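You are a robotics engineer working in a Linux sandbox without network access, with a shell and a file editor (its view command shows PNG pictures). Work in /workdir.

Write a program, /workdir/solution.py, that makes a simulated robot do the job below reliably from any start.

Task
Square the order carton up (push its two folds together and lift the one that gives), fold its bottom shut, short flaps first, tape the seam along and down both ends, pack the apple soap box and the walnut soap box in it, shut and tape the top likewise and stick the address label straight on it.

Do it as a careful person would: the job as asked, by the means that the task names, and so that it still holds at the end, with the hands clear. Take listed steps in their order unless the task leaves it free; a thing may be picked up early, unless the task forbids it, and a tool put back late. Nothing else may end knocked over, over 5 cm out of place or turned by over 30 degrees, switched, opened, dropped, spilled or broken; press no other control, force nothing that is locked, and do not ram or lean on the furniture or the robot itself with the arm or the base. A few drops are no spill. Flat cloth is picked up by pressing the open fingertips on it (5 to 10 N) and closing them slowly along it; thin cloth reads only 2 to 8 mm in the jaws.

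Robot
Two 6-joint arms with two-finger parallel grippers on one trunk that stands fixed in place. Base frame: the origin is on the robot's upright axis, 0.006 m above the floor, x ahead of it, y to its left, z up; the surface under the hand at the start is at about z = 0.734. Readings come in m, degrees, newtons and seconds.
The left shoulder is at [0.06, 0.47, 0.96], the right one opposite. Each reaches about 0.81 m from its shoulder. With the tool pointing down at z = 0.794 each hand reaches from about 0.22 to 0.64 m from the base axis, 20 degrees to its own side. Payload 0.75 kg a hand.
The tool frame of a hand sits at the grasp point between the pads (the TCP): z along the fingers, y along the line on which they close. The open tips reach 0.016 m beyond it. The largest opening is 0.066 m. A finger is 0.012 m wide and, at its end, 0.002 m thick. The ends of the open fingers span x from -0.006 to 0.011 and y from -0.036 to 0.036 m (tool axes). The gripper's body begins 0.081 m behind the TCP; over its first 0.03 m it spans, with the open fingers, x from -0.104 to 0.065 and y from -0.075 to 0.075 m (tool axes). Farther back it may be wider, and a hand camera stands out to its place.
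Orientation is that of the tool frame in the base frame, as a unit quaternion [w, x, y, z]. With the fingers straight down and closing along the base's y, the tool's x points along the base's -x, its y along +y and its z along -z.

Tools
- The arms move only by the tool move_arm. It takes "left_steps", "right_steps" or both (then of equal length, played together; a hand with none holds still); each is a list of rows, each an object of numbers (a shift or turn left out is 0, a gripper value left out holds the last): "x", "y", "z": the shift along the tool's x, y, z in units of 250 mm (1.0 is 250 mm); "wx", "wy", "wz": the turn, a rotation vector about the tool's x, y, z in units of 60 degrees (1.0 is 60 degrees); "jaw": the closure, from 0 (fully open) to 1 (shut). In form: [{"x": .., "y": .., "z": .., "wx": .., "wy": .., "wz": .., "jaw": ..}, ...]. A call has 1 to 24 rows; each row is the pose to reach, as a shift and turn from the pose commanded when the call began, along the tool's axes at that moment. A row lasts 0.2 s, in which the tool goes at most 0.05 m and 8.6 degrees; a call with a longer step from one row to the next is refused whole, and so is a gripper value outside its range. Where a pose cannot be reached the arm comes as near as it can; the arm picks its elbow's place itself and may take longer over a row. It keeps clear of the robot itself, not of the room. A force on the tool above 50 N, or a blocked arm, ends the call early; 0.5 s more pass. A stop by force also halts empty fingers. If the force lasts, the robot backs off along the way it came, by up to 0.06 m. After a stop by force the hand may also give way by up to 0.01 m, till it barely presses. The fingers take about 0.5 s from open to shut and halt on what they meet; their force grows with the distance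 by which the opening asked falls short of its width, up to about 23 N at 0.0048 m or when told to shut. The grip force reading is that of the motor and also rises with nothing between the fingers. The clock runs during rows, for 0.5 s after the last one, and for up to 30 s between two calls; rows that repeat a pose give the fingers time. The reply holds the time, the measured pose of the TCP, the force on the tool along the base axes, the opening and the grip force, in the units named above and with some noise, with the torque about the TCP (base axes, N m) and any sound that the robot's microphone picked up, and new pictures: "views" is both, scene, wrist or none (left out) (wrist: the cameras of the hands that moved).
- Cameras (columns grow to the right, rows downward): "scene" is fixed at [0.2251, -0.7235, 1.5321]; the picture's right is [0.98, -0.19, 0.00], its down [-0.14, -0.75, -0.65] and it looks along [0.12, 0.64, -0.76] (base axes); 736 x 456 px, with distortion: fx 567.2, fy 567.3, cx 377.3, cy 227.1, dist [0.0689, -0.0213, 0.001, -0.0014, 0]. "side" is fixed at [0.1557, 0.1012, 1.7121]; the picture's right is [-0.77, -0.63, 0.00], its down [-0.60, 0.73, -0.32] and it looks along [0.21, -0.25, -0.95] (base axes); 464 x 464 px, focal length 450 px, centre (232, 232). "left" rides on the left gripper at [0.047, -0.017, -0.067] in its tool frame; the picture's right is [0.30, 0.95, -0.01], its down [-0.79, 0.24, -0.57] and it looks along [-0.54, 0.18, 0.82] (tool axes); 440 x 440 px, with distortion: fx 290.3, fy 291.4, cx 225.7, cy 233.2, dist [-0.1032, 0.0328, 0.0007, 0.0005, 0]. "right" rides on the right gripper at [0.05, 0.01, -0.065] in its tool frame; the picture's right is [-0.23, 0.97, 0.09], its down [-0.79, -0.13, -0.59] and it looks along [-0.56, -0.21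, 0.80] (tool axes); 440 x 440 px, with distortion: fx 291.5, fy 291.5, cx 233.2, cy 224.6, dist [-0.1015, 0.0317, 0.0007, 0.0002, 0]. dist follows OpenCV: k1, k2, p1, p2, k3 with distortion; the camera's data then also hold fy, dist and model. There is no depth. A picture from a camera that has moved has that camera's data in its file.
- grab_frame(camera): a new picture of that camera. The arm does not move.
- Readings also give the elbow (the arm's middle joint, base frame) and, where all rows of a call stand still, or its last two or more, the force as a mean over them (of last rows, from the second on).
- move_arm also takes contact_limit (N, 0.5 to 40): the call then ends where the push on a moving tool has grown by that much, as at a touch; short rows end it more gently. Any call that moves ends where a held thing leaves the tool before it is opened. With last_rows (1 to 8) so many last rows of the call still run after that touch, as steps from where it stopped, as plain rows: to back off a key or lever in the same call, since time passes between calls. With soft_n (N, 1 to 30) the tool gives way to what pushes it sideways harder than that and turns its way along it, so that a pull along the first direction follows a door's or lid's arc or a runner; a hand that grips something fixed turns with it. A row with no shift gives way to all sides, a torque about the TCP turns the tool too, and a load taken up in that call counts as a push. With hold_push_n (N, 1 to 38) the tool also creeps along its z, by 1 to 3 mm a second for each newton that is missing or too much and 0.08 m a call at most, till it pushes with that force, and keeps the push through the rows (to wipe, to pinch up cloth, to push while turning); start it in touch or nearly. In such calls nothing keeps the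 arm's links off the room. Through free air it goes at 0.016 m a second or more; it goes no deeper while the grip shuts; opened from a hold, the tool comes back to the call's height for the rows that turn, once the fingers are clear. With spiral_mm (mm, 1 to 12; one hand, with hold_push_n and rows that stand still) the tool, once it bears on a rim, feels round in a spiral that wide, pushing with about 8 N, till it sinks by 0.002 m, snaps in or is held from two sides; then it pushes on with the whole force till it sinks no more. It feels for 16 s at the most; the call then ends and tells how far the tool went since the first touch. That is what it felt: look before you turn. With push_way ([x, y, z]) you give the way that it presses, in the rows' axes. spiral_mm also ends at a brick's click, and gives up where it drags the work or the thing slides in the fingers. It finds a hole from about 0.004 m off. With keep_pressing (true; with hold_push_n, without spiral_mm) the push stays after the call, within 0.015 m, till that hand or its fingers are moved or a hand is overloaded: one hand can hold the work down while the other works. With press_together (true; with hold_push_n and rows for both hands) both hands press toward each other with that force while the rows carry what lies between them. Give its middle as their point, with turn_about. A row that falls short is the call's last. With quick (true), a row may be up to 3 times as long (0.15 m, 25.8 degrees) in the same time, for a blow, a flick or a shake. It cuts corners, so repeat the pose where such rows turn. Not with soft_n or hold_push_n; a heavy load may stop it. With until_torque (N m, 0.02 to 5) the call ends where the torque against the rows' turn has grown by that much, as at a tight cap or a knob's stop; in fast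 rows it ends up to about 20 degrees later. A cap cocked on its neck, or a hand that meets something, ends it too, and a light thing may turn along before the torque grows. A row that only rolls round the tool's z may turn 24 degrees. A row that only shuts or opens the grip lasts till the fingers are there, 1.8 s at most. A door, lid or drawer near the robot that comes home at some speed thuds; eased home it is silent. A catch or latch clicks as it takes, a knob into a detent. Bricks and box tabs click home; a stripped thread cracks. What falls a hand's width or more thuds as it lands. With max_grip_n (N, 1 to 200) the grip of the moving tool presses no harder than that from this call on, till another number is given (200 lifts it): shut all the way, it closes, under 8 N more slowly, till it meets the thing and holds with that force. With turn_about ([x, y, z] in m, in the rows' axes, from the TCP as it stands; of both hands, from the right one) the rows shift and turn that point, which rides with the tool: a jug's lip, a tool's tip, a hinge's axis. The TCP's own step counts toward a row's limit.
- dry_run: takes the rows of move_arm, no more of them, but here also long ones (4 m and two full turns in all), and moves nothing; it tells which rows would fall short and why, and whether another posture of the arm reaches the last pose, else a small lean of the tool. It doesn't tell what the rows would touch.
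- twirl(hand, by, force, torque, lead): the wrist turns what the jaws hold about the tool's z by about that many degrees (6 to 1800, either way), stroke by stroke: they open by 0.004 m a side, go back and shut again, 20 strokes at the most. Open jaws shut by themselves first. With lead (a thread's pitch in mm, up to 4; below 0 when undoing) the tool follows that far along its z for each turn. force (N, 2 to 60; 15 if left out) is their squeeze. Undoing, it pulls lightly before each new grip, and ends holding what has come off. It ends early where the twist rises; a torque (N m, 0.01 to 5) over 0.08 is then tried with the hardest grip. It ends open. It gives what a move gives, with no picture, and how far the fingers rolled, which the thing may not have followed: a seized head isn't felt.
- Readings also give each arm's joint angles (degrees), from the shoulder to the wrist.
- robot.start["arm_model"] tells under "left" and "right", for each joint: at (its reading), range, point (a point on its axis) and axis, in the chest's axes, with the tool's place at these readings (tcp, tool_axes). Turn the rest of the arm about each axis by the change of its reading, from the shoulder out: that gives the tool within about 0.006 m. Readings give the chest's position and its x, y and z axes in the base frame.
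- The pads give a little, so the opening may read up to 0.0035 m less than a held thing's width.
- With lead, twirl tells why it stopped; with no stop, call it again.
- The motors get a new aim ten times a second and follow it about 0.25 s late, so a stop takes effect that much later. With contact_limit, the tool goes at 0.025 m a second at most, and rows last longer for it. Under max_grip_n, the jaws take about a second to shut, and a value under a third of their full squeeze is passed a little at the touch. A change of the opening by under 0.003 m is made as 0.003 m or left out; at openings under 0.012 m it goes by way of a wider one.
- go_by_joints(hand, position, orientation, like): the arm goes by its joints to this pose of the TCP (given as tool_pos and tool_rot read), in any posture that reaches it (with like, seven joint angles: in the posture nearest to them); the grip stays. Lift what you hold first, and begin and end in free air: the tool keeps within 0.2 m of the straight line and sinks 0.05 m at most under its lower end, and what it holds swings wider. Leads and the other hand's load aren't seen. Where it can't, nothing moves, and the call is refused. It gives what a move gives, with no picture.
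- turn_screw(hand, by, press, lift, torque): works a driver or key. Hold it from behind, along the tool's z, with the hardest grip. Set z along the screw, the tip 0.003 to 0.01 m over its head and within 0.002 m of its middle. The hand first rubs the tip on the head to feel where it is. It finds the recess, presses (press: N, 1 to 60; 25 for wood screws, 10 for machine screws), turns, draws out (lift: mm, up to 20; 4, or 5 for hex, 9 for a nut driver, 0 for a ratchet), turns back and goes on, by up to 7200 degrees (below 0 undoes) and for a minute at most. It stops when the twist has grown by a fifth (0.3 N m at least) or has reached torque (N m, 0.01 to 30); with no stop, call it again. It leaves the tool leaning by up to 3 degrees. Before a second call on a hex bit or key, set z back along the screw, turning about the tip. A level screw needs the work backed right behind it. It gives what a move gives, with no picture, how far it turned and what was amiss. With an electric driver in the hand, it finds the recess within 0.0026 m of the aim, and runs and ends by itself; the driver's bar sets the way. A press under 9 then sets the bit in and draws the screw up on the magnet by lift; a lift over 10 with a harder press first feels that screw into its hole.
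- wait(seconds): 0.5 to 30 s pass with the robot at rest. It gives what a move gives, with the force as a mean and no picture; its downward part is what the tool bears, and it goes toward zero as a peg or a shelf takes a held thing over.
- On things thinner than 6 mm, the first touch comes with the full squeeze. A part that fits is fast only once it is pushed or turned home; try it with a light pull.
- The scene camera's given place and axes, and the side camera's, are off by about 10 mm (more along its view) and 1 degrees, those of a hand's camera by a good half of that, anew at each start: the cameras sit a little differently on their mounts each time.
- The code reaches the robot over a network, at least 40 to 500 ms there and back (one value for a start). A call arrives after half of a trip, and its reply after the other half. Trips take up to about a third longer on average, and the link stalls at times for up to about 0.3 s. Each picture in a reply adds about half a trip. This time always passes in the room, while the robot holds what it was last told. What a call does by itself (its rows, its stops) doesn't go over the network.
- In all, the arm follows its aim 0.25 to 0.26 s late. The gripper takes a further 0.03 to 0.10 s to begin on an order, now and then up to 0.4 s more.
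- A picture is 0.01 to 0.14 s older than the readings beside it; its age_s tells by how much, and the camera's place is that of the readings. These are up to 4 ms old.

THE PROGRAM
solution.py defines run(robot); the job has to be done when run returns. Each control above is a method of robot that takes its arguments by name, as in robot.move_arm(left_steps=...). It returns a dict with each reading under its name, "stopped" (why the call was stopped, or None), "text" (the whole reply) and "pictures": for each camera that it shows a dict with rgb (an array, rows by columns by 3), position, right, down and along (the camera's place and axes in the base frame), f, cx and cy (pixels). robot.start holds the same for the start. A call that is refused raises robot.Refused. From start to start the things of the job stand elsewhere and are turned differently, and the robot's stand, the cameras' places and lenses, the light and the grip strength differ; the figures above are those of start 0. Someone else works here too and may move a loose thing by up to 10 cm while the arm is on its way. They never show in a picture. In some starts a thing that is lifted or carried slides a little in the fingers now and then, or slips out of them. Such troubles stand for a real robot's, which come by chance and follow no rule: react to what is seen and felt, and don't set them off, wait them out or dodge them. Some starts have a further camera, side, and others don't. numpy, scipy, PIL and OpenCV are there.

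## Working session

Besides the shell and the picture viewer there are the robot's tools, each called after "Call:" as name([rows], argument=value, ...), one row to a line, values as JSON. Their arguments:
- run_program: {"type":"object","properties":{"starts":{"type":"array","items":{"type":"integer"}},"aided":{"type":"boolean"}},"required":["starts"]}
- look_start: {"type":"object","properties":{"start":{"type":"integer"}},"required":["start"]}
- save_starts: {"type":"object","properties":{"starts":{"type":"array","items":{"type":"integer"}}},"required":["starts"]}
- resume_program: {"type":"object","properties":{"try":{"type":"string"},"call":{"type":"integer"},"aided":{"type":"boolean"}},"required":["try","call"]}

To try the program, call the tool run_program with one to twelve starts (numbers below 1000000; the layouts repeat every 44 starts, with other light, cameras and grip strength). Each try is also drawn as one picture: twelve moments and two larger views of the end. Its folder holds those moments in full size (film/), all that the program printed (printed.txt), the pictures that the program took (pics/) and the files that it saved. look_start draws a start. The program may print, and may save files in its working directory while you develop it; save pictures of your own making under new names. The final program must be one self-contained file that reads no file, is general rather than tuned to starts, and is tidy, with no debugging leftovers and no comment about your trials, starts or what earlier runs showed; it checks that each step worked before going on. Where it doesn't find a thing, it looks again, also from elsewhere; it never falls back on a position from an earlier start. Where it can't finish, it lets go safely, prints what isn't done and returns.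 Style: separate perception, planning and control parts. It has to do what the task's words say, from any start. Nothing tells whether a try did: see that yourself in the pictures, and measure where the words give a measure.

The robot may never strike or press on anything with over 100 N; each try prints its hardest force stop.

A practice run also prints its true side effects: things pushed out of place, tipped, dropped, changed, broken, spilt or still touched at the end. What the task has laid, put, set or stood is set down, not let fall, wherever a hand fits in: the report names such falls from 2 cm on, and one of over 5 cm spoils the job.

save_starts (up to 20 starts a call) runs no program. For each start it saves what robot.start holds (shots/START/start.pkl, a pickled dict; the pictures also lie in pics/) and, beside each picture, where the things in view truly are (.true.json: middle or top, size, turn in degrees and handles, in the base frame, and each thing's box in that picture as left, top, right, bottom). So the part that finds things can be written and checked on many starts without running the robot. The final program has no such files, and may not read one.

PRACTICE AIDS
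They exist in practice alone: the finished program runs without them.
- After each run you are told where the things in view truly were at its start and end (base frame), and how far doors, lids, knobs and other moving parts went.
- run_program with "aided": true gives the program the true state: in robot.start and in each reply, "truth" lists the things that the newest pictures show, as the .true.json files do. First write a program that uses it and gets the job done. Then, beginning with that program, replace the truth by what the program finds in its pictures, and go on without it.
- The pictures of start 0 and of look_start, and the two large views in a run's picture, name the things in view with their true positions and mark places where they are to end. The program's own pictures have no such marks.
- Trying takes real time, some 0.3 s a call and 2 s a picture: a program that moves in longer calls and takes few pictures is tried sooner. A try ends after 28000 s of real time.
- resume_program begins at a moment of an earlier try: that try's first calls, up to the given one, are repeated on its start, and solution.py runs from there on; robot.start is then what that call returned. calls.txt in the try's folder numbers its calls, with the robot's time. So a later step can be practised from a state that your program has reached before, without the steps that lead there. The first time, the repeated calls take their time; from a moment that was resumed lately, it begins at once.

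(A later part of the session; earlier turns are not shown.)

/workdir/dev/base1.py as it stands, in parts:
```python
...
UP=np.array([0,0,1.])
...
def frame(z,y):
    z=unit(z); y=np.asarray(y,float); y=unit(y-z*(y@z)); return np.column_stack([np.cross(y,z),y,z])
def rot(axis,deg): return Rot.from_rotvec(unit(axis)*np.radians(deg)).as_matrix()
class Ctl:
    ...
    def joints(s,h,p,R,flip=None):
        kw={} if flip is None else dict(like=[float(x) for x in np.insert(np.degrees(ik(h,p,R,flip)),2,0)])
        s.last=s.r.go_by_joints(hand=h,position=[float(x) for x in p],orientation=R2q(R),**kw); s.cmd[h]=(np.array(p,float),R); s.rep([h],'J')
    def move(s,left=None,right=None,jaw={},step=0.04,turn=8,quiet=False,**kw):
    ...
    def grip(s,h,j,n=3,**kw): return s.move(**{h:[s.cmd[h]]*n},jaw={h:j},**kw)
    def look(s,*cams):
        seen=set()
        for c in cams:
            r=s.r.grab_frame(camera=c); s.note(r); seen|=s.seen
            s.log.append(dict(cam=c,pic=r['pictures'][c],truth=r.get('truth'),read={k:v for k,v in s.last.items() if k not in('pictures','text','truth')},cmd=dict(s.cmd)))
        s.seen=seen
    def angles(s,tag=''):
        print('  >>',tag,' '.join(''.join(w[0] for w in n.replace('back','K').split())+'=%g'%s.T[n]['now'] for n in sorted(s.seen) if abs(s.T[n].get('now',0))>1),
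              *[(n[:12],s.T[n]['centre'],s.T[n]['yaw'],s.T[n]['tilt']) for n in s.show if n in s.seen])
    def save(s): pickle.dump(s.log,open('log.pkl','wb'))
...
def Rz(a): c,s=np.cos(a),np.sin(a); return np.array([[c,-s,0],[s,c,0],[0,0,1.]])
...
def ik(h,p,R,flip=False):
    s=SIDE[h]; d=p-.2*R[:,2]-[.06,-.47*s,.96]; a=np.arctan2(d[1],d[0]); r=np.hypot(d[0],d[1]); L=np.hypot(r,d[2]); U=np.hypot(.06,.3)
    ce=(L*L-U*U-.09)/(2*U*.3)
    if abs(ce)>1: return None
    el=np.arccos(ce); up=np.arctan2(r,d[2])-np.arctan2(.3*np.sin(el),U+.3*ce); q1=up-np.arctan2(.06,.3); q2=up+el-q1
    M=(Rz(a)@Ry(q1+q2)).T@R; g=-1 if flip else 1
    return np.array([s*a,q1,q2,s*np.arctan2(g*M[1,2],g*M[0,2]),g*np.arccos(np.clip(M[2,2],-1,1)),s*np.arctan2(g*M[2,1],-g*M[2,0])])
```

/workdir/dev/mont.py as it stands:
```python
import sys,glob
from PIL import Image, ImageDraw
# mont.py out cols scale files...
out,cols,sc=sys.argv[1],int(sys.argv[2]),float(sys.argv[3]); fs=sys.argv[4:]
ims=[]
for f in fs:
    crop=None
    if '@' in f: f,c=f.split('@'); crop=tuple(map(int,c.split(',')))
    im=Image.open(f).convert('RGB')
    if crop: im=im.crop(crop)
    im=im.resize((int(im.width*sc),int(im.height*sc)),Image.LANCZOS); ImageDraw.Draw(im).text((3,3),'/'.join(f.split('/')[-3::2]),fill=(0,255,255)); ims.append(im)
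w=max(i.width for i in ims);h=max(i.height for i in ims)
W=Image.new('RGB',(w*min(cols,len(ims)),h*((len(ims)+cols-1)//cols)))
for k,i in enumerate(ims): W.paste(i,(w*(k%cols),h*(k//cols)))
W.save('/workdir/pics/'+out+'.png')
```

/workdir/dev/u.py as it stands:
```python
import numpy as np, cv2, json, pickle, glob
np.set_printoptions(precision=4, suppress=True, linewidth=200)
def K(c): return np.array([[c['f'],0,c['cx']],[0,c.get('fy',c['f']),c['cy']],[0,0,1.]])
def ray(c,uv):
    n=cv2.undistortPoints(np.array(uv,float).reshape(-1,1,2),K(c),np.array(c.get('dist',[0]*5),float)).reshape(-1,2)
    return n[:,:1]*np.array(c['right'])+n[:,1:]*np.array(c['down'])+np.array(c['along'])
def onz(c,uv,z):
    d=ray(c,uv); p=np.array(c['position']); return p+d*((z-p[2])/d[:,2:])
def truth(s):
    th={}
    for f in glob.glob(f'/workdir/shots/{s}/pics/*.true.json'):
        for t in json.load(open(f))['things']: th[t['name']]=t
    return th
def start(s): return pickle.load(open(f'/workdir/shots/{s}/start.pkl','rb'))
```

View /workdir/pics/gun.png

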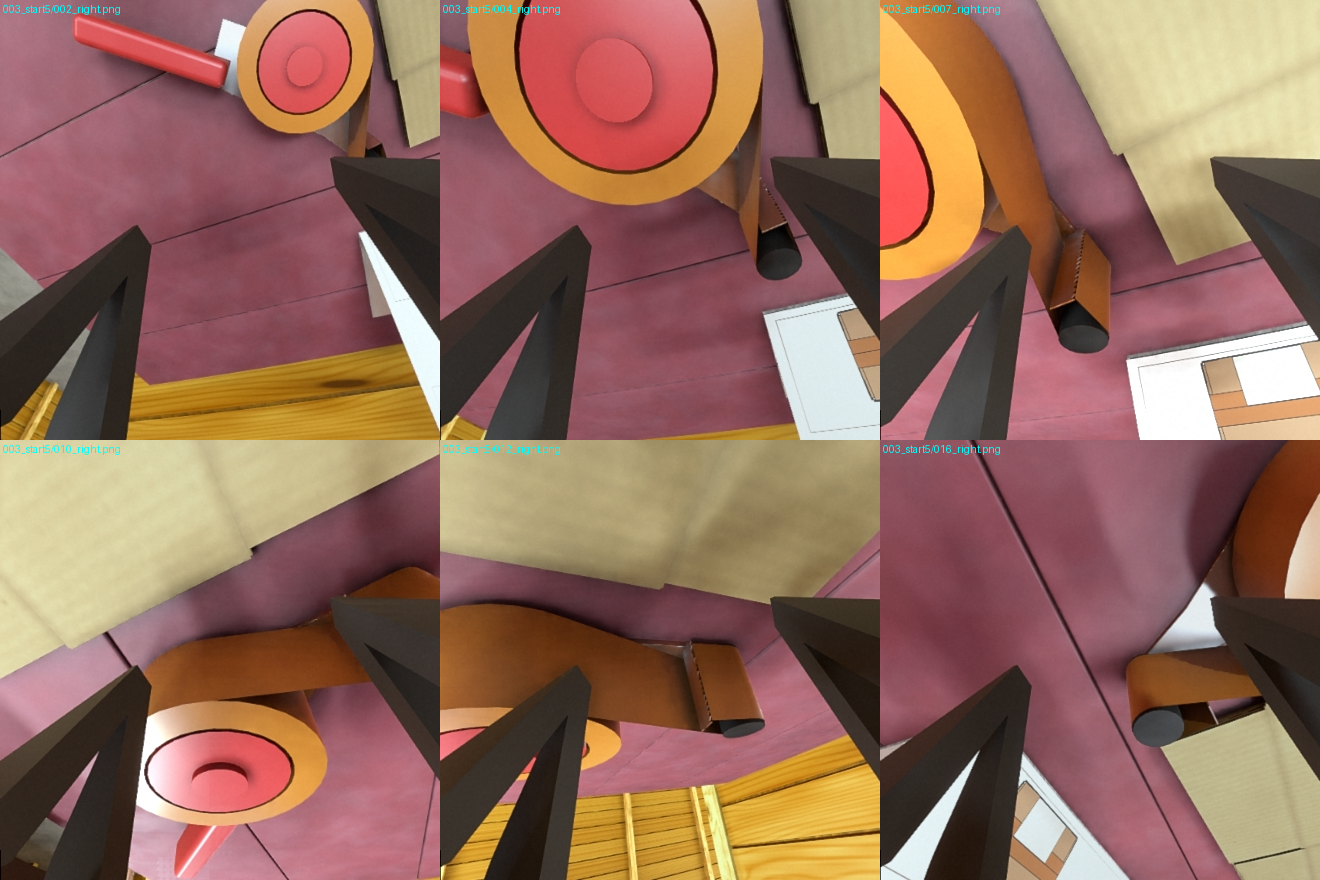

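View /workdir/pics/leaf.png

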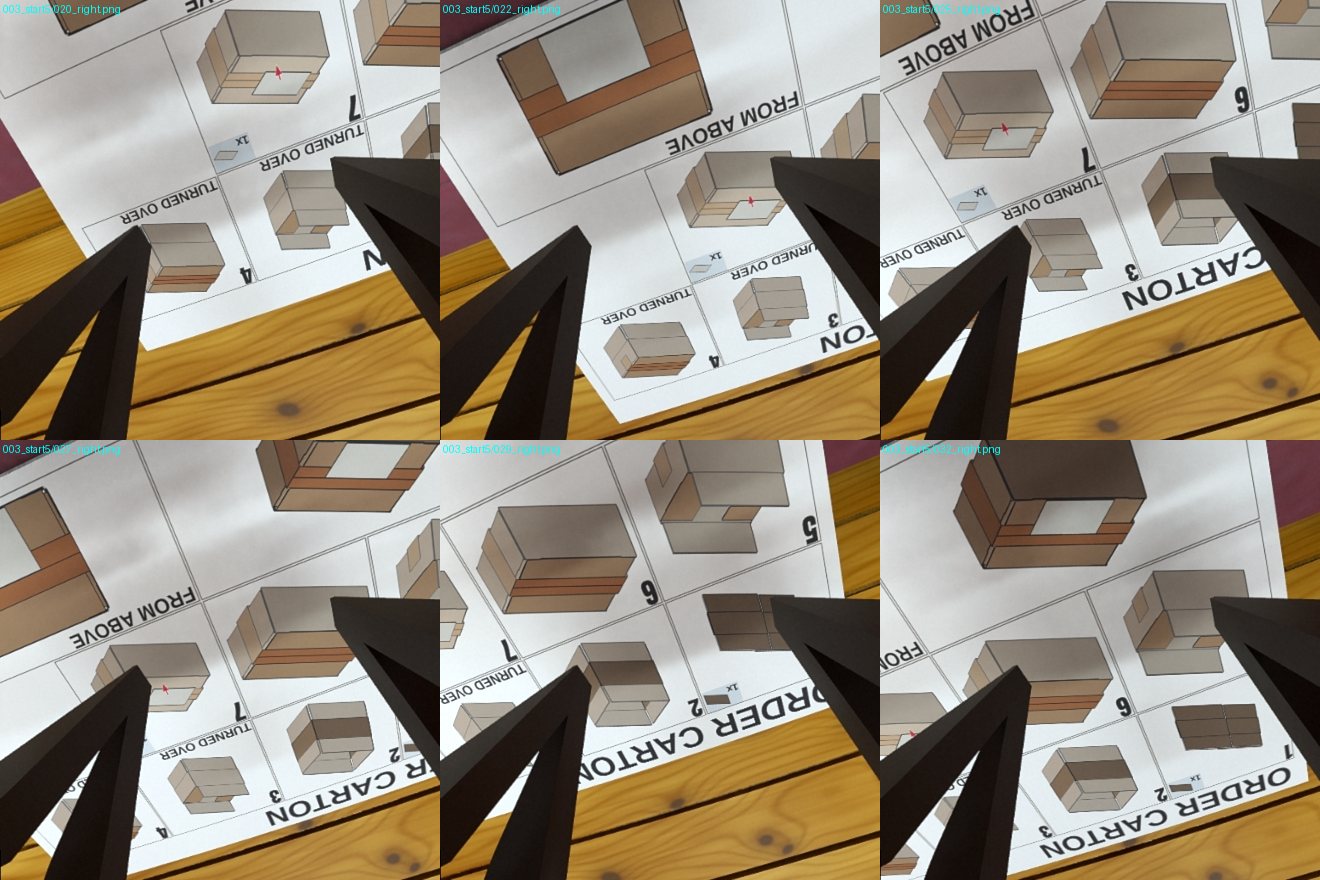

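```bash
cd /workdir; cat > dev/rect.py <<'E'
import sys; sys.path.insert(0,'/workdir/dev')
from u import *
def load(f):
    c=json.load(open(f[:-4]+'.json')); c['rgb']=cv2.imread(f)[:,:,::-1]; return c
def proj(c,P):
    P=np.asarray(P,float); sh=P.shape[:-1]; d=P.reshape(-1,3)-np.array(c['position']); X=np.stack([d@c['right'],d@c['down'],d@c['along']],1)
    x=X[:,0]/X[:,2]; y=X[:,1]/X[:,2]; k1,k2,p1,p2,k3=c.get('dist',[0]*5); r=x*x+y*y; g=1+k1*r+k2*r*r+k3*r**3
    u=c['f']*(x*g+2*p1*x*y+p2*(r+2*x*x))+c['cx']; v=c.get('fy',c['f'])*(y*g+p1*(r+2*y*y)+2*p2*x*y)+c['cy']
    u[X[:,2]<=0]=-1e4
    return np.stack([u,v],1).reshape(*sh,2)
def rect(c,o,ex,ey,xr,yr,res):
    xs=np.arange(xr[0],xr[1],res); ys=np.arange(yr[1],yr[0],-res)
    P=np.array(o)+xs[None,:,None]*np.array(ex)+ys[:,None,None]*np.array(ey); uv=proj(c,P).astype(np.float32)
    im=cv2.remap(np.ascontiguousarray(c['rgb']),uv[...,0],uv[...,1],cv2.INTER_CUBIC)
    for x in np.arange(np.ceil(xr[0]/.02),xr[1]/.02)*.02:
        i=int(round((x-xr[0])/res)); im[::4,min(i,im.shape[1]-1)]=(0,255,255); cv2.putText(im,'%d'%round(x*1e3),(i+1,10),0,.35,(255,255,255))
    for y in np.arange(np.ceil(yr[0]/.02),yr[1]/.02)*.02:
        i=int(round((yr[1]-y)/res)); im[min(i,im.shape[0]-1),::4]=(0,255,255); cv2.putText(im,'%d'%round(y*1e3),(0,i-1),0,.35,(255,255,255))
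    return im
def out(n,im): cv2.imwrite('/workdir/pics/'+n+'.png',im[:,:,::-1])
E
python3 -c "
import sys; sys.path.insert(0,'dev')
from rect import *
print(open('runs/003_start5/pics/002_right.json').read())
a=np.radians(54); ex=[np.cos(a),np.sin(a),0]; ey=[-np.sin(a),np.cos(a),0]
ims=[rect(load('runs/003_start5/pics/%s_right.png'%n),[.387,-.478,z],ex,ey,(-.18,.18),(-.09,.09),.0005) for n,z in(('002',.789),('002',.736),('004',.789),('007',.789),('016',.789),('016',.736))]
out('r',np.vstack([np.hstack(ims[i:i+2]) for i in (0,2,4)]))
"
```

```text
{"position": [0.3693, -0.4836, 1.0473], "right": [0.3503, 0.9366, 0.0043], "down": [0.7905, -0.2981, 0.535], "along": [0.5024, -0.184, -0.8449], "f": 274.3, "cx": 225.8, "cy": 222.2, "fy": 273.4, "dist": [-0.056, 0.0189, -0.0018, 0.0003, 0], "model": "radial", "age_s": 0.092}
```

View /workdir/pics/r.png

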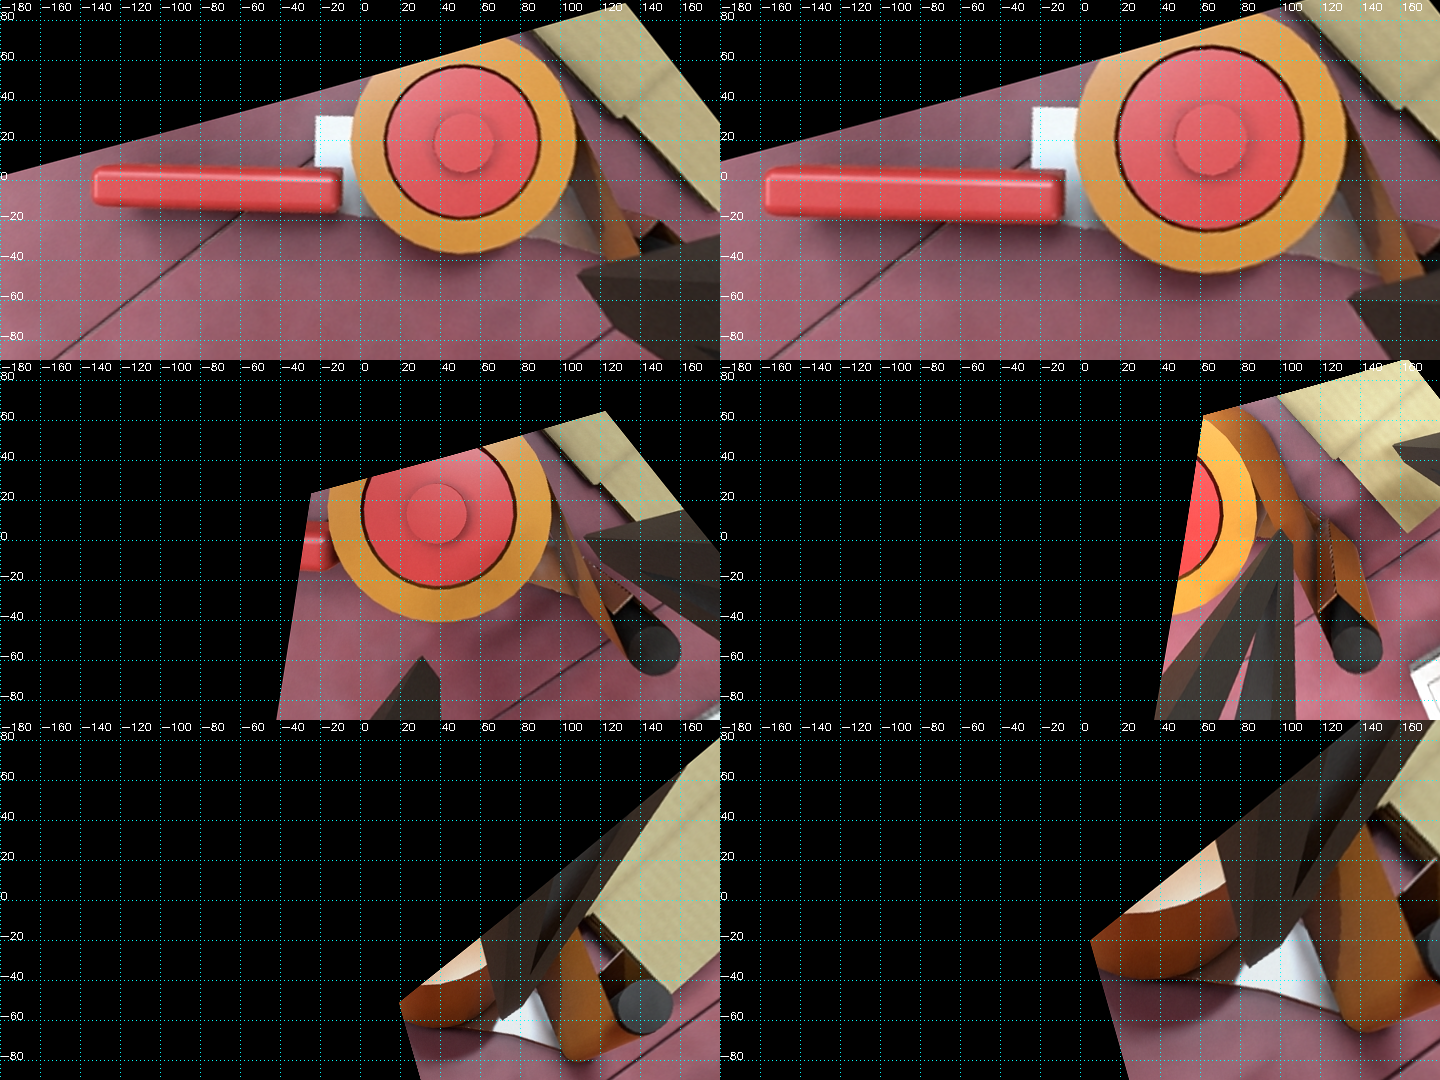

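```bash
cd /workdir
python3 -c "
import sys; sys.path.insert(0,'dev')
from u import *
for s in range(40):
    T=truth(s); f=lambda n:('%6.3f %6.3f %4d'%(*T[n]['centre'][:2],T[n]['yaw']) if n in T else ' '*18)
    g=[n for n in T if 'gun' in n]; l=[n for n in T if 'leaf' in n]
    print(s,'S' if 'side' in start(s)['pictures'] else ' ',f('order carton'),'|',f('label feeder'),'|',f('apple soap box'),'|',f('walnut soap box'),'|',f(g[0] if g else ''),'|',f(l[0] if l else ''))
"
cat dev/base1.py - > solution.py <<'E'
def run(robot):
    c=Ctl(robot); c.show=['red tape gun','order carton']; D=frame(-UP,[0,1,0])
    c.move(right=([.36,-.5,1.0],D)); c.look('right','scene'); c.angles()
    g=c.T['red tape gun']; a=np.radians(g['yaw']); G=Rz(a); u,v=G[:,0],G[:,1]; o=np.array(g['centre']); zt=g['foot_top_z'][0]
    p=o-.05*u-.0175*v-UP*.002; R=frame(-UP,v); roller=o+.141*u-.05*v
    c.move(right=[(p+UP*.08,R)]); c.look('right'); c.move(right=(p,R),step=.02); c.look('right'); c.grip('right',1); c.look('right'); c.angles()
    print(robot.wait(seconds=1)['right_wrist_force'])
    c.move(right=(p+UP*.03,R),step=.005); c.look('right'); c.angles()
    c.move(right=(p+UP*.28,R),step=.02); c.look('right','scene'); c.angles(); print(c.last['right_ft_torque'])
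    rp,rR=G.T@(p-roller),G.T@R
    def gun(P,deg):
        Gq=rot([1,0,0],deg)@np.column_stack([[0,-1,0],[0,0,1],[-1,0,0]]); return np.array(P)+Gq@rp,Gq@rR
    k=np.array(c.T['back wall']['centre']); P=np.array([k[0],k[1]-.06,zt+.012+.0125])
    c.move(left=([k[0],k[1]+.28,zt+.15],frame([0,-.4,-1],[1,0,0])))
    c.joints('right',*gun(P+UP*.08,60)); c.look('right','left','scene','side'); c.angles()
    c.move(right=gun(P+UP*.02,60),step=.01); c.look('left'); c.angles()
    c.save()
E
```

```text
0 S  0.430 -0.149  -96 |  0.470  0.039 -102 |  0.237  0.041  -89 |  0.324  0.032  -99 |                    |                   
1 S  0.388 -0.271  -81 |  0.610 -0.011  -75 |  0.370 -0.017  113 |  0.532  0.147  -14 |                    |                   
2 S  0.387 -0.109  -83 |  0.560  0.135 -124 |  0.309  0.267 -171 |  0.249  0.131  173 |                    |                   
3 S  0.403 -0.085  -82 |  0.558  0.146  -75 |  0.366  0.352 -157 |  0.364  0.217  119 |                    |                   
4 S  0.444 -0.098  -96 |                    |  0.364  0.225  -89 |  0.363  0.118  -19 |                    |                   
5 S  0.353 -0.108  -81 |  0.472  0.161  -87 |  0.256  0.023 -175 |  0.271  0.278  -24 |  0.387 -0.478   54 |  0.709 -0.186  -87
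6 S  0.386 -0.133  -97 |  0.537  0.097  -94 |  0.368  0.043  -89 |  0.308  0.154   71 |                    |                   
7 S  0.350 -0.126  -96 |  0.532  0.081  -55 |  0.344  0.073  140 |  0.335  0.181  104 |                    |                   
8 S  0.473 -0.081 -113 |                    |  0.316  0.341  160 |  0.444  0.149  106 |                    |                   
9 S  0.300 -0.119  -89 |  0.541  0.073 -118 |  0.318  0.194   -1 |  0.387  0.096  -13 |                    |                   
10 S  0.397 -0.128  -81 |  0.532  0.084 -114 |  0.311  0.205   55 |  0.279  0.048  -10 |                    |                   
11 S  0.363 -0.004  -84 |  0.486  0.247  -86 |  0.301  0.303 -150 |  0.360  0.153  -86 |                    |                   
12 S  0.419 -0.273  -76 |  0.628  0.035  -81 |  0.407  0.004   90 |  0.506  0.127 -142 |  0.433 -0.607  -27 |  0.744 -0.470  -88
13 S  0.421 -0.025  -93 |  0.609  0.273  -97 |  0.358  0.151 -104 |  0.443  0.287   45 |                    |                   
14 S  0.320 -0.170  -76 |                    |  0.300  0.130  -56 |  0.396  0.015 -173 |                    |                   
15 S  0.420 -0.177  -99 |  0.483  0.182  -95 |  0.241  0.066 -174 |  0.462  0.032 -177 |                    |                   
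16 S  0.352 -0.201  -92 |  0.561  0.054 -100 |  0.320  0.165 -146 |  0.348 -0.006   31 |                    |                   
17 S  0.428 -0.178  -93 |                    |  0.444 -0.005 -174 |  0.404  0.181  -25 |                    |                   
18 S  0.282 -0.131  -73 |  0.494  0.083  -66 |  0.240  0.169 -157 |  0.337  0.150  108 |                    |                   
19 S  0.421 -0.115  -71 |  0.509  0.124  -99 |  0.374  0.269  -87 |  0.372  0.069  -80 |                    |  0.809 -0.079 -102
20 S  0.266 -0.207  -90 |  0.550  0.070 -111 |  0.339  0.048   92 |  0.264  0.154  -78 |  0.379 -0.553  -25 |  0.689 -0.345  -97
21 S  0.362 -0.169  -95 |  0.613  0.051  -86 |  0.376  0.055  170 |  0.313  0.167  -44 |  0.392 -0.602  -18 |  0.722 -0.310  -92
22 S  0.409 -0.080  -82 |  0.576  0.184  -93 |  0.371  0.185  -46 |  0.380  0.320 -165 |                    |                   
23 S  0.412 -0.203  -92 |  0.576  0.066  -93 |  0.330  0.032  -86 |  0.410  0.123 -126 |                    |                   
24 S  0.346 -0.158  -89 |                    |  0.371  0.052   -1 |  0.403  0.244  -90 |                    |                   
25 S  0.402 -0.102  -78 |  0.564  0.140  -97 |  0.268  0.300 -109 |  0.331  0.121   71 |                    |                   
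26 S                    |  0.574  0.152  -81 |  0.409  0.185  -74 |  0.319  0.166  166 |                    |                   
27 S  0.406 -0.143  -91 |  0.530  0.136  -88 |  0.396  0.011  171 |  0.364  0.227   32 |  0.432 -0.507   32 |  0.758 -0.218  -88
28 S  0.389 -0.151  -87 |                    |  0.352  0.092   40 |  0.460  0.046    8 |                    |                   
29 S                    |  0.561  0.130  -85 |  0.396  0.217  -17 |  0.392  0.091    3 |                    |                   
30 S  0.488 -0.145 -100 |                    |  0.449  0.081  -37 |  0.598 -0.018  172 |                    |                   
31 S  0.440 -0.243  -76 |                    |  0.512 -0.030  -91 |  0.416  0.011  173 |                    |                   
32 S  0.339 -0.109  -74 |  0.427  0.241  -60 |  0.267  0.215   17 |  0.315  0.056  -66 |                    |                   
33 S  0.378 -0.112  -81 |                    |  0.326  0.172  -77 |  0.519  0.085    0 |                    |                   
34 S  0.388 -0.152 -105 |                    |  0.304  0.133  -35 |  0.399  0.070 -142 |                    |                   
35 S  0.293 -0.004  -70 |  0.518  0.160 -108 |  0.355  0.192   -4 |  0.402  0.302   72 |                    |                   
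36 S  0.471 -0.101 -106 |  0.610  0.182  -89 |  0.360  0.147  -54 |  0.480  0.194   95 |                    |                   
37 S  0.399 -0.072  -81 |  0.530  0.256  -81 |  0.257  0.317  -96 |  0.368  0.150   61 |                    |                   
38 S  0.424 -0.113  -72 |                    |  0.468  0.195   90 |  0.422  0.086  150 |                    |                   
39 S  0.439 -0.172  -74 |  0.596  0.098  -89 |  0.378  0.035 -166 |  0.439  0.233 -179 |                    |                   
```

Call:
run_program(starts=[5], aided=true)

```text
start 5: the program ran to its end; ended at 32 s after 23 calls; force stops 0; side effects: order gun is still touched; picture: runs/016_start5/film.png
truly, at the start (base frame, m): order carton middle [0.353, -0.108, 0.736], turned -81.0 degrees; apple soap box middle [0.256, 0.023, 0.749], turned -175.0 degrees; order carton inside top [0.309, -0.114, 0.812], turned -81.0 degrees; walnut soap box middle [0.271, 0.278, 0.749], turned -24.0 degrees; address label middle [0.446, 0.16, 0.809], turned -87.0 degrees; label feeder middle [0.472, 0.161, 0.771], turned -87.0 degrees; order carton left wall middle [0.348, -0.073, 0.742], turned to 2.0 degrees (shut 90.0, open 0.0); order carton left bottom flap middle [0.264, -0.086, 0.742], turned to 0.0 degrees (shut 90.0, open 0.0); order carton front bottom flap middle [0.266, -0.121, 0.736], turned to 0.0 degrees (shut 90.0, open 0.0); order carton left top flap middle [0.432, -0.06, 0.742], turned to 0.0 degrees (shut 90.0, open 0.0); order carton front top flap middle [0.441, -0.094, 0.736], turned to 0.0 degrees (shut 90.0, open 0.0); order carton back wall middle [0.376, -0.256, 0.745], turned to 178.0 degrees (shut 90.0, open 0.0); order carton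 back bottom flap middle [0.288, -0.269, 0.745], turned to 0.0 degrees (shut 90.0, open 0.0); order carton back top flap middle [0.464, -0.242, 0.745], turned to 0.0 degrees (shut 90.0, open 0.0); carton leaflet middle [0.709, -0.186, 0.866], turned -87.0 degrees; red tape gun middle [0.387, -0.478, 0.763], turned 54.0 degrees
truly, at the end (base frame, m): order carton middle [0.353, -0.108, 0.736], turned -81.0 degrees; apple soap box middle [0.256, 0.023, 0.749], turned -175.0 degrees; order carton inside top [0.309, -0.114, 0.812], turned -81.0 degrees; walnut soap box middle [0.271, 0.278, 0.749], turned -24.0 degrees; address label middle [0.446, 0.16, 0.809], turned -87.0 degrees; red tape gun middle [0.4, -0.265, 0.929], turned -36.0 degrees; order carton left top flap middle [0.432, -0.06, 0.742], turned to 0.0 degrees (shut 90.0, open 0.0); order carton left wall middle [0.348, -0.073, 0.742], turned to 2.0 degrees (shut 90.0, open 0.0); order carton front top flap middle [0.441, -0.094, 0.736], turned to 0.0 degrees (shut 90.0, open 0.0); label feeder middle [0.472, 0.161, 0.771], turned -87.0 degrees; order carton left bottom flap middle [0.264, -0.086, 0.742], turned to 0.0 degrees (shut 90.0, open 0.0); order carton back wall middle [0.376, -0.256, 0.745], turned to 178.0 degrees (shut 90.0, open 0.0); order carton front bottom flap middle [0.266, -0.121, 0.736], turned to 0.0 degrees (shut 90.0, open 0.0); order carton back top flap middle [0.464, -0.242, 0.745], turned to 0.0 degrees (shut 90.0, open 0.0); order carton back bottom flap middle [0.288, -0.269, 0.745], turned to 0.0 degrees (shut 90.0, open 0.0); carton leaflet middle [0.709, -0.186, 0.866], turned -87.0 degrees
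truly, parts that move: order carton left wall turns from 90 (shut) to 0 (open) degrees: 2 at the start, 2 to 2 on the way, 2 at the end; order carton left bottom flap turns from 90 (shut) to 0 (open) degrees: 0 at the start, 0 to 0 on the way, 0 at the end; order carton front bottom flap turns from 90 (shut) to 0 (open) degrees: 0 at the start, 0 to 0 on the way, 0 at the end; order carton left top flap turns from 90 (shut) to 0 (open) degrees: 0 at the start, 0 to 0 on the way, 0 at the end; order carton front top flap turns from 90 (shut) to 0 (open) degrees: 0 at the start, 0 to 0 on the way, 0 at the end; order carton back wall turns from 90 (shut) to 0 (open) degrees: 178 at the start, 178 to 178 on the way, 178 at the end; order carton back bottom flap turns from 90 (shut) to 0 (open) degrees: 0 at the start, 0 to 0 on the way, 0 at the end; order carton back top flap turns from 90 (shut) to 0 (open) degrees: 0 at the start, 0 to 0 on the way, 0 at the end
 r at [ 0.358 -0.498  1.001] err [-2.  2.  1.] [ 0.7  0.3 -0.2] F [0.9, -0.3, 1.0] gap 0.0659 t 2.7  
  >>  Kw=178 lw=2 rw=2 ('red tape gun', [0.387, -0.478, 0.763], 54.0, 0) ('order carton', [0.353, -0.108, 0.736], -81.0, 0)
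 r at [ 0.375 -0.525  0.842] err [3. 4. 1.] [ 1.  -0.1 -0.4] F [-0.1, -1.4, 2.9] gap 0.0659 t 6.0  
 r at [ 0.374 -0.526  0.764] err [3. 3. 3.] [ 0.7 -0.1 -0.3] F [1.4, -0.7, 2.4] gap 0.0659 t 8.2  
 r at [ 0.374 -0.525  0.762] err [3. 4. 1.] [ 0.8 -0.6 -0.3] F [-0.9, 0.1, 3.4] gap 0.0226 t 10.6  
  >>  Kw=178 lw=2 ('red tape gun', [0.386, -0.478, 0.763], 54.0, 0) ('order carton', [0.353, -0.108, 0.736], -81.0, 0)
[-0.1, 0.0, 2.9]
 r at [ 0.368 -0.524  0.782] err [-4.  5. -9.] [ 1.3  1.  -0.2] F [3.4, -0.8, -8.9] gap 0.0218 t 15.2  
  >>  Kw=178 lw=2 ('red tape gun', [0.377, -0.476, 0.778], 58.0, 6) ('order carton', [0.353, -0.108, 0.736], -81.0, 0)
 r at [ 0.367 -0.528  1.029] err [ -4.   0. -12.] [1.3 1.7 0. ] F [0.6, -0.5, -8.7] gap 0.0218 t 19.2  
  >>  Kw=178 lw=2 ('red tape gun', [0.376, -0.487, 1.003], 55.0, 33) ('order carton', [0.353, -0.108, 0.736], -81.0, 0)
[-0.19, -0.07, -0.04]
 l at [0.376 0.027 0.885] err [0. 3. 1.] [ 0.7 -0.   0.3] F [-4.1, 5.1, 1.5] gap 0.0659 t 23.4  
J r at [ 0.378 -0.251  1.014] err [-0. -2. -7.] [ 0.8  1.2 -0.7] F [0.4, 0.1, -0.5] gap 0.0218 t 26.8  
  >>  Kw=178 lw=2 ('red tape gun', [0.401, -0.266, 0.991], -37.0, 116) ('order carton', [0.353, -0.108, 0.736], -81.0, 0)
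 r at [ 0.378 -0.252  0.954] err [-0. -3. -6.] [ 0.7  1.2 -0.6] F [1.4, 1.6, -1.3] gap 0.0218 t 30.9  
  >>  Kw=178 lw=2 ('red tape gun', [0.4, -0.265, 0.929], -36.0, 116) ('order carton', [0.353, -0.108, 0.736], -81.0, 0)
```

```bash
cd /workdir; ls runs/016_start5/pics/*.png | tail -13 | xargs python3 dev/mont.py m 5 0.55
```

```text
(no output)
```

View /workdir/pics/m.png

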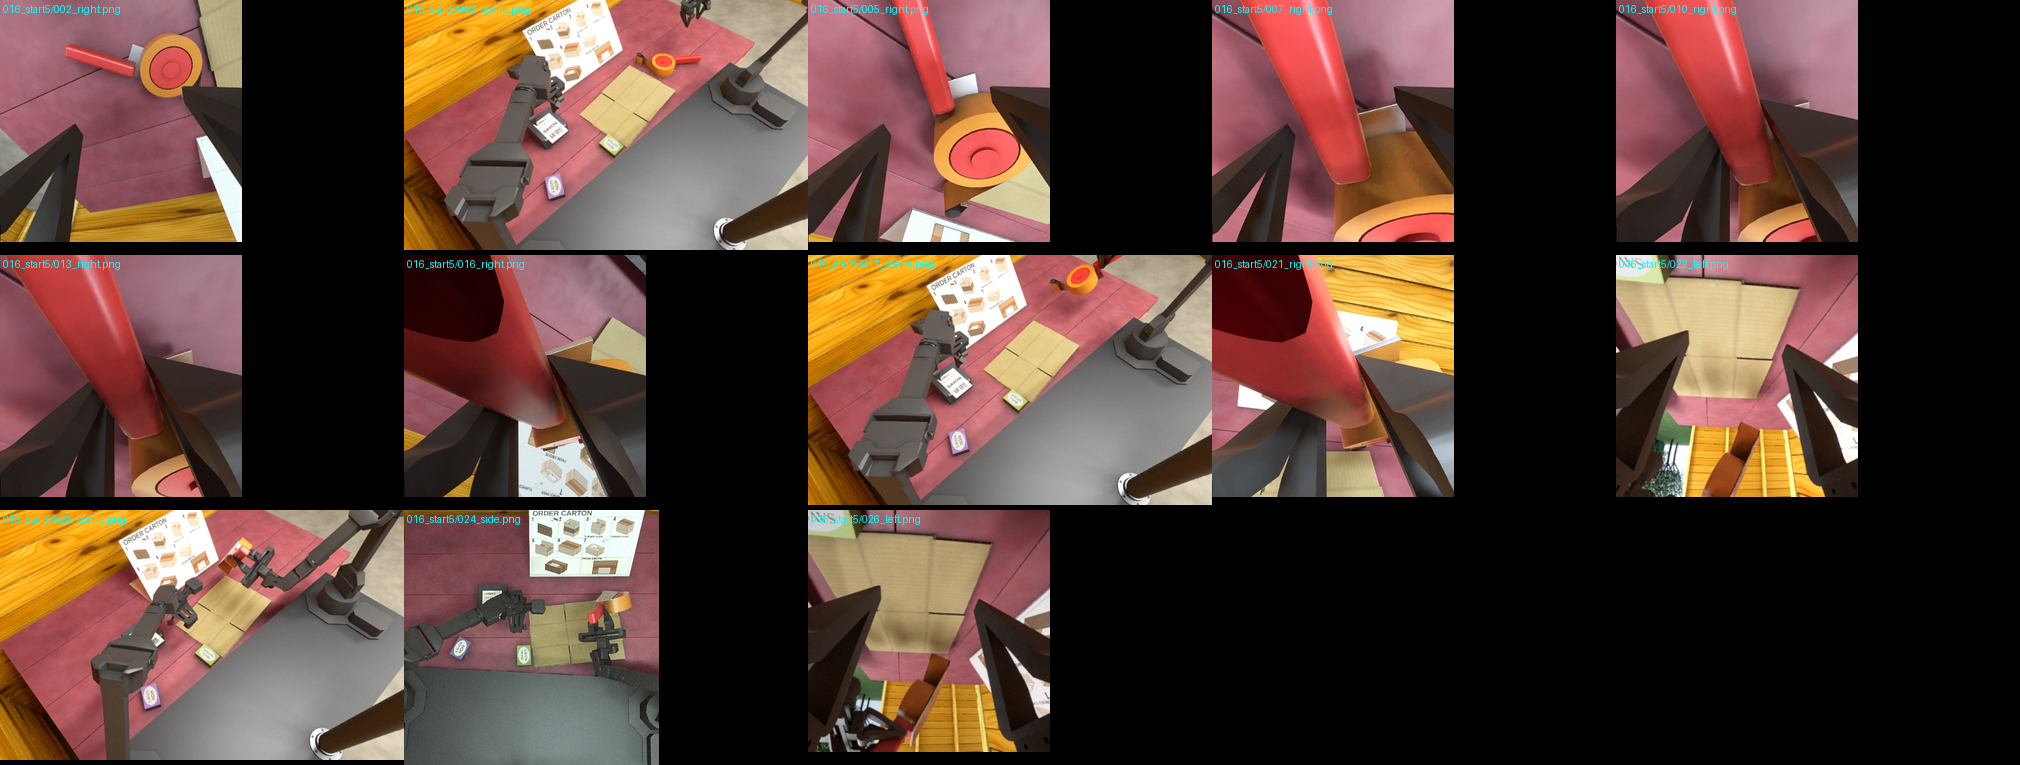

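```bash
cd /workdir
cat dev/base1.py - > solution.py <<'E'
def run(robot):
    c=Ctl(robot); c.show=['red tape gun']; D=frame(-UP,[0,1,0])
    c.move(right=([.36,-.5,1.0],D),quiet=True); c.look('right','scene'); c.angles()
    g=c.T['red tape gun']; a=np.radians(g['yaw']); G=Rz(a); u,v=G[:,0],G[:,1]; o=np.array(g['centre']); zt=g['foot_top_z'][0]
    al=np.radians(42)
    p=o-.095*u-.0175*v+UP*.001; R=frame(u*np.cos(al)-UP*np.sin(al),v); roller=o+.141*u-.05*v
    print(np.degrees(ik('right',p,R)),np.degrees(ik('right',p,R,True)))
    c.move(right=[(p+UP*.08,R)]); c.look('right'); c.move(right=(p,R),step=.02); c.look('right'); c.grip('right',1); c.look('right'); c.angles()
    c.move(right=(p+UP*.03,R),step=.005); c.look('right'); c.angles()
    c.move(right=(p+UP*.12,R),step=.01); c.look('right'); c.angles()
    c.move(right=(p+UP*.28,R),step=.02); c.look('right','scene'); c.angles(); print(c.last['right_ft_torque'])
    rp,rR=G.T@(p-roller),G.T@R
    def gun(P,deg):
        Gq=rot([0,1,0],deg)@np.column_stack([[1,0,0],[0,0,1],[0,-1,0]]); return np.array(P)+Gq@rp,Gq@rR
    k=np.array(c.T['back wall']['centre']); P=np.array([k[0]+.07,k[1]+.04,zt+.012+.0125])
    c.move(left=([k[0]+.03,k[1]+.20,zt+.1],frame([0,-.5,-1],[1,0,0])))
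    c.joints('right',*gun(P+UP*.08,50)); c.look('right','left','scene','side'); c.angles()
    c.move(right=gun(P+UP*.03,50),step=.01); c.look('left'); c.angles()
    c.save()
E
python3 -c "
exec(open('dev/base1.py').read())
for o,yaw in(([.387,-.478,.763],54),([.433,-.607,.763],-27),([.379,-.553,.763],-25),([.432,-.507,.763],32)):
  G=Rz(np.radians(yaw));u,v=G[:,0],G[:,1];al=np.radians(42);p=o-.095*u-.0175*v;R=frame(u*np.cos(al)-UP*np.sin(al),v)
  for dz in (0,.08,.28): print(p-.2*R[:,2]+UP*dz,np.degrees(ik('right',p+UP*dz,R)))
"
```

```text
[ 0.258  -0.6854  0.8968] [ -47.4146   31.4582  132.1238   65.6154   53.1102 -159.7324]
[ 0.258  -0.6854  0.9768] [ -47.4146   15.3295  133.4811   57.0399   60.2478 -144.2181]
[ 0.258  -0.6854  1.1768] [ -47.4146  -10.175   117.4435   46.8598   86.6643 -110.3436]
[ 0.208  -0.512   0.8968] [ -15.8406   28.9052  159.473  -170.0374   56.2373 -178.0561]
[ 0.208  -0.512   0.9768] [ -15.8406   -0.64    161.7398 -163.0881   29.6316  172.7154]
[ 0.208  -0.512   1.1768] [-15.8406 -38.7889 139.2749 -15.3134  32.9973  20.4534]
[ 0.1508 -0.4659  0.8968] [   2.5864   37.0264  170.2881 -158.9088   73.0054 -167.1616]
[ 0.1508 -0.4659  0.9768] [   2.5864   -9.3986  173.7958 -142.8624   34.7517  167.3785]
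[ 0.1508 -0.4659  1.1768] [  2.5864 -54.408  145.6624 -27.7338  47.6894  38.76  ]
[ 0.2347 -0.6509  0.8968] [ -46.0117   29.3084  140.6479   92.7799   46.7017 -166.4437]
[ 0.2347 -0.6509  0.9768] [ -46.0117   10.6652  142.1608   76.9672   48.2586 -143.2223]
[ 0.2347 -0.6509  1.1768] [-46.0117 -17.9929 124.8581  50.6728  70.0104 -95.0421]
```

Call:
run_program(starts=[5], aided=true)

```text
start 5: the program ran to its end; ended at 33 s after 24 calls; force stops 0; side effects: order gun is still touched; picture: runs/017_start5/film.png
truly, at the start (base frame, m): order carton middle [0.353, -0.108, 0.736], turned -81.0 degrees; apple soap box middle [0.256, 0.023, 0.749], turned -175.0 degrees; order carton inside top [0.309, -0.114, 0.812], turned -81.0 degrees; walnut soap box middle [0.271, 0.278, 0.749], turned -24.0 degrees; address label middle [0.446, 0.16, 0.809], turned -87.0 degrees; label feeder middle [0.472, 0.161, 0.771], turned -87.0 degrees; order carton left wall middle [0.348, -0.073, 0.742], turned to 2.0 degrees (shut 90.0, open 0.0); order carton left bottom flap middle [0.264, -0.086, 0.742], turned to 0.0 degrees (shut 90.0, open 0.0); order carton front bottom flap middle [0.266, -0.121, 0.736], turned to 0.0 degrees (shut 90.0, open 0.0); order carton left top flap middle [0.432, -0.06, 0.742], turned to 0.0 degrees (shut 90.0, open 0.0); order carton front top flap middle [0.441, -0.094, 0.736], turned to 0.0 degrees (shut 90.0, open 0.0); order carton back wall middle [0.376, -0.256, 0.745], turned to 178.0 degrees (shut 90.0, open 0.0); order carton back bottom flap middle [0.288, -0.269, 0.745], turned to 0.0 degrees (shut 90.0, open 0.0); order carton back top flap middle [0.464, -0.242, 0.745], turned to 0.0 degrees (shut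 90.0, open 0.0); carton leaflet middle [0.709, -0.186, 0.866], turned -87.0 degrees; red tape gun middle [0.387, -0.478, 0.763], turned 54.0 degrees
truly, at the end (base frame, m): apple soap box middle [0.258, 0.121, 0.749], turned -179.0 degrees; order carton inside top [0.327, -0.012, 0.812], turned -89.0 degrees; walnut soap box middle [0.271, 0.278, 0.749], turned -24.0 degrees; address label middle [0.446, 0.16, 0.809], turned -87.0 degrees; order carton front top flap middle [0.46, -0.01, 0.736], turned to 0.0 degrees (shut 90.0, open 0.0); order carton left wall middle [0.371, 0.024, 0.742], turned to 2.0 degrees (shut 90.0, open 0.0); order carton left top flap middle [0.456, 0.025, 0.742], turned to 0.0 degrees (shut 90.0, open 0.0); order carton back wall middle [0.373, -0.161, 0.745], turned to 178.0 degrees (shut 90.0, open 0.0); order carton back top flap middle [0.462, -0.16, 0.745], turned to 0.0 degrees (shut 90.0, open 0.0); order carton front bottom flap middle [0.282, -0.013, 0.736], turned to 0.0 degrees (shut 90.0, open 0.0); order carton left bottom flap middle [0.286, 0.022, 0.742], turned to 0.0 degrees (shut 90.0, open 0.0); red tape gun middle [0.39, -0.285, 0.881], turned -54.0 degrees; order carton back bottom flap middle [0.284, -0.163, 0.744], turned to 0.4 degrees (shut 90.0, open 0.0); label feeder middle [0.472, 0.161, 0.771], turned -87.0 degrees; carton leaflet middle [0.709, -0.186, 0.866], turned -87.0 degrees
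truly, parts that move: order carton left wall turns from 90 (shut) to 0 (open) degrees: 2 at the start, 2 to 2 on the way, 2 at the end; order carton left bottom flap turns from 90 (shut) to 0 (open) degrees: 0 at the start, 0 to 0 on the way, 0 at the end; order carton front bottom flap turns from 90 (shut) to 0 (open) degrees: 0 at the start, 0 to 0 on the way, 0 at the end; order carton left top flap turns from 90 (shut) to 0 (open) degrees: 0 at the start, 0 to 0 on the way, 0 at the end; order carton front top flap turns from 90 (shut) to 0 (open) degrees: 0 at the start, 0 to 0 on the way, 0 at the end; order carton back wall turns from 90 (shut) to 0 (open) degrees: 178 at the start, 178 to 178 on the way, 178 at the end; order carton back bottom flap turns from 90 (shut) to 0 (open) degrees: 0 at the start, 0 to 0.4 on the way, 0.4 at the end; order carton back top flap turns from 90 (shut) to 0 (open) degrees: 0 at the start, 0 to 0 on the way, 0 at the end
  >>  Kw=178 lw=2 rw=2 ('red tape gun', [0.387, -0.478, 0.763], 54.0, 0)
[ -47.4146   31.2491  132.1694   65.5038   53.1779 -159.5463] [ -47.4146   31.2491  132.1694 -114.4962  -53.1779   20.4537]
 r at [ 0.346 -0.559  0.842] err [ 1.  6. -2.] [1.  0.3 0.1] F [-3.4, 1.8, 1.9] gap 0.0659 t 6.4  
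 r at [ 0.345 -0.557  0.765] err [-0.  8.  1.] [ 1.3 -0.   0.3] F [-1.9, 1.8, 3.0] gap 0.0659 t 8.7  
 r at [ 0.346 -0.559  0.764] err [1. 6. 0.] [ 1.2 -0.2 -0.5] F [-2.1, 3.2, 4.4] gap 0.0226 t 11.0  
  >>  Kw=178 lw=2 rw=2 ('red tape gun', [0.374, -0.471, 0.763], 53.0, 0)
 r at [ 0.346 -0.56   0.787] err [ 1.  5. -7.] [ 1.  -0.   0.3] F [3.1, -1.7, -8.8] gap 0.0222 t 13.8  
  >>  Kw=178 lw=2 ('red tape gun', [0.368, -0.47, 0.777], 57.0, 6)
 r at [ 0.344 -0.559  0.876] err [-2.  6. -8.] [1.5 0.4 0.5] F [-0.3, 0.2, -8.5] gap 0.0218 t 17.0  
  >>  Kw=178 lw=2 rw=2 ('red tape gun', [0.361, -0.475, 0.833], 59.0, 30)
 r at [ 0.344 -0.566  1.035] err [-2. -1. -9.] [1.4 0.2 0.5] F [0.5, -0.2, -5.1] gap 0.0274 t 20.2  
  >>  Kw=178 lw=2 rw=2 ('red tape gun', [0.351, -0.551, 0.876], 1.0, 86)
[-0.28, -0.19, -0.14]
 l at [ 0.409 -0.054  0.835] err [3. 2. 1.] [ 0.4 -0.5  0.6] F [-7.0, 7.7, 1.1] gap 0.0659 t 24.4  
J r at [ 0.319 -0.218  1.03 ] err [ -0.  -1. -10.] [-0.6  1.8 -0.2] F [6.7, 2.8, -1.5] gap 0.0278 t 28.0  
  >>  Kw=178 lw=2 ('red tape gun', [0.369, -0.257, 0.892], -58.0, 72)
 r at [ 0.318 -0.217  0.988] err [-1. -0. -2.] [-0.5 -0.4  0.8] F [0.8, -0.6, 1.7] gap 0.0244 t 31.9  
  >>  Kw=178 lw=2 ('red tape gun', [0.39, -0.285, 0.881], -54.0, 64)
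```

```bash
cd /workdir; cat > dev/m.sh <<'E'
#!/bin/bash
# m.sh cam cols scale [first n]: montage of the last run's pictures
R=${RUN:-$(ls -d runs/* | tail -1)}
ls $R/pics/*.png | grep -E "$1" | grep -v /000_ | tail -n +${4:-1} | head -${5:-100} | sed "s/\$/$CROP/" | xargs python3 dev/mont.py m $2 $3
E
chmod +x dev/m.sh; dev/m.sh 'right|left|side' 4 0.7 2
```

```text
(no output)
```

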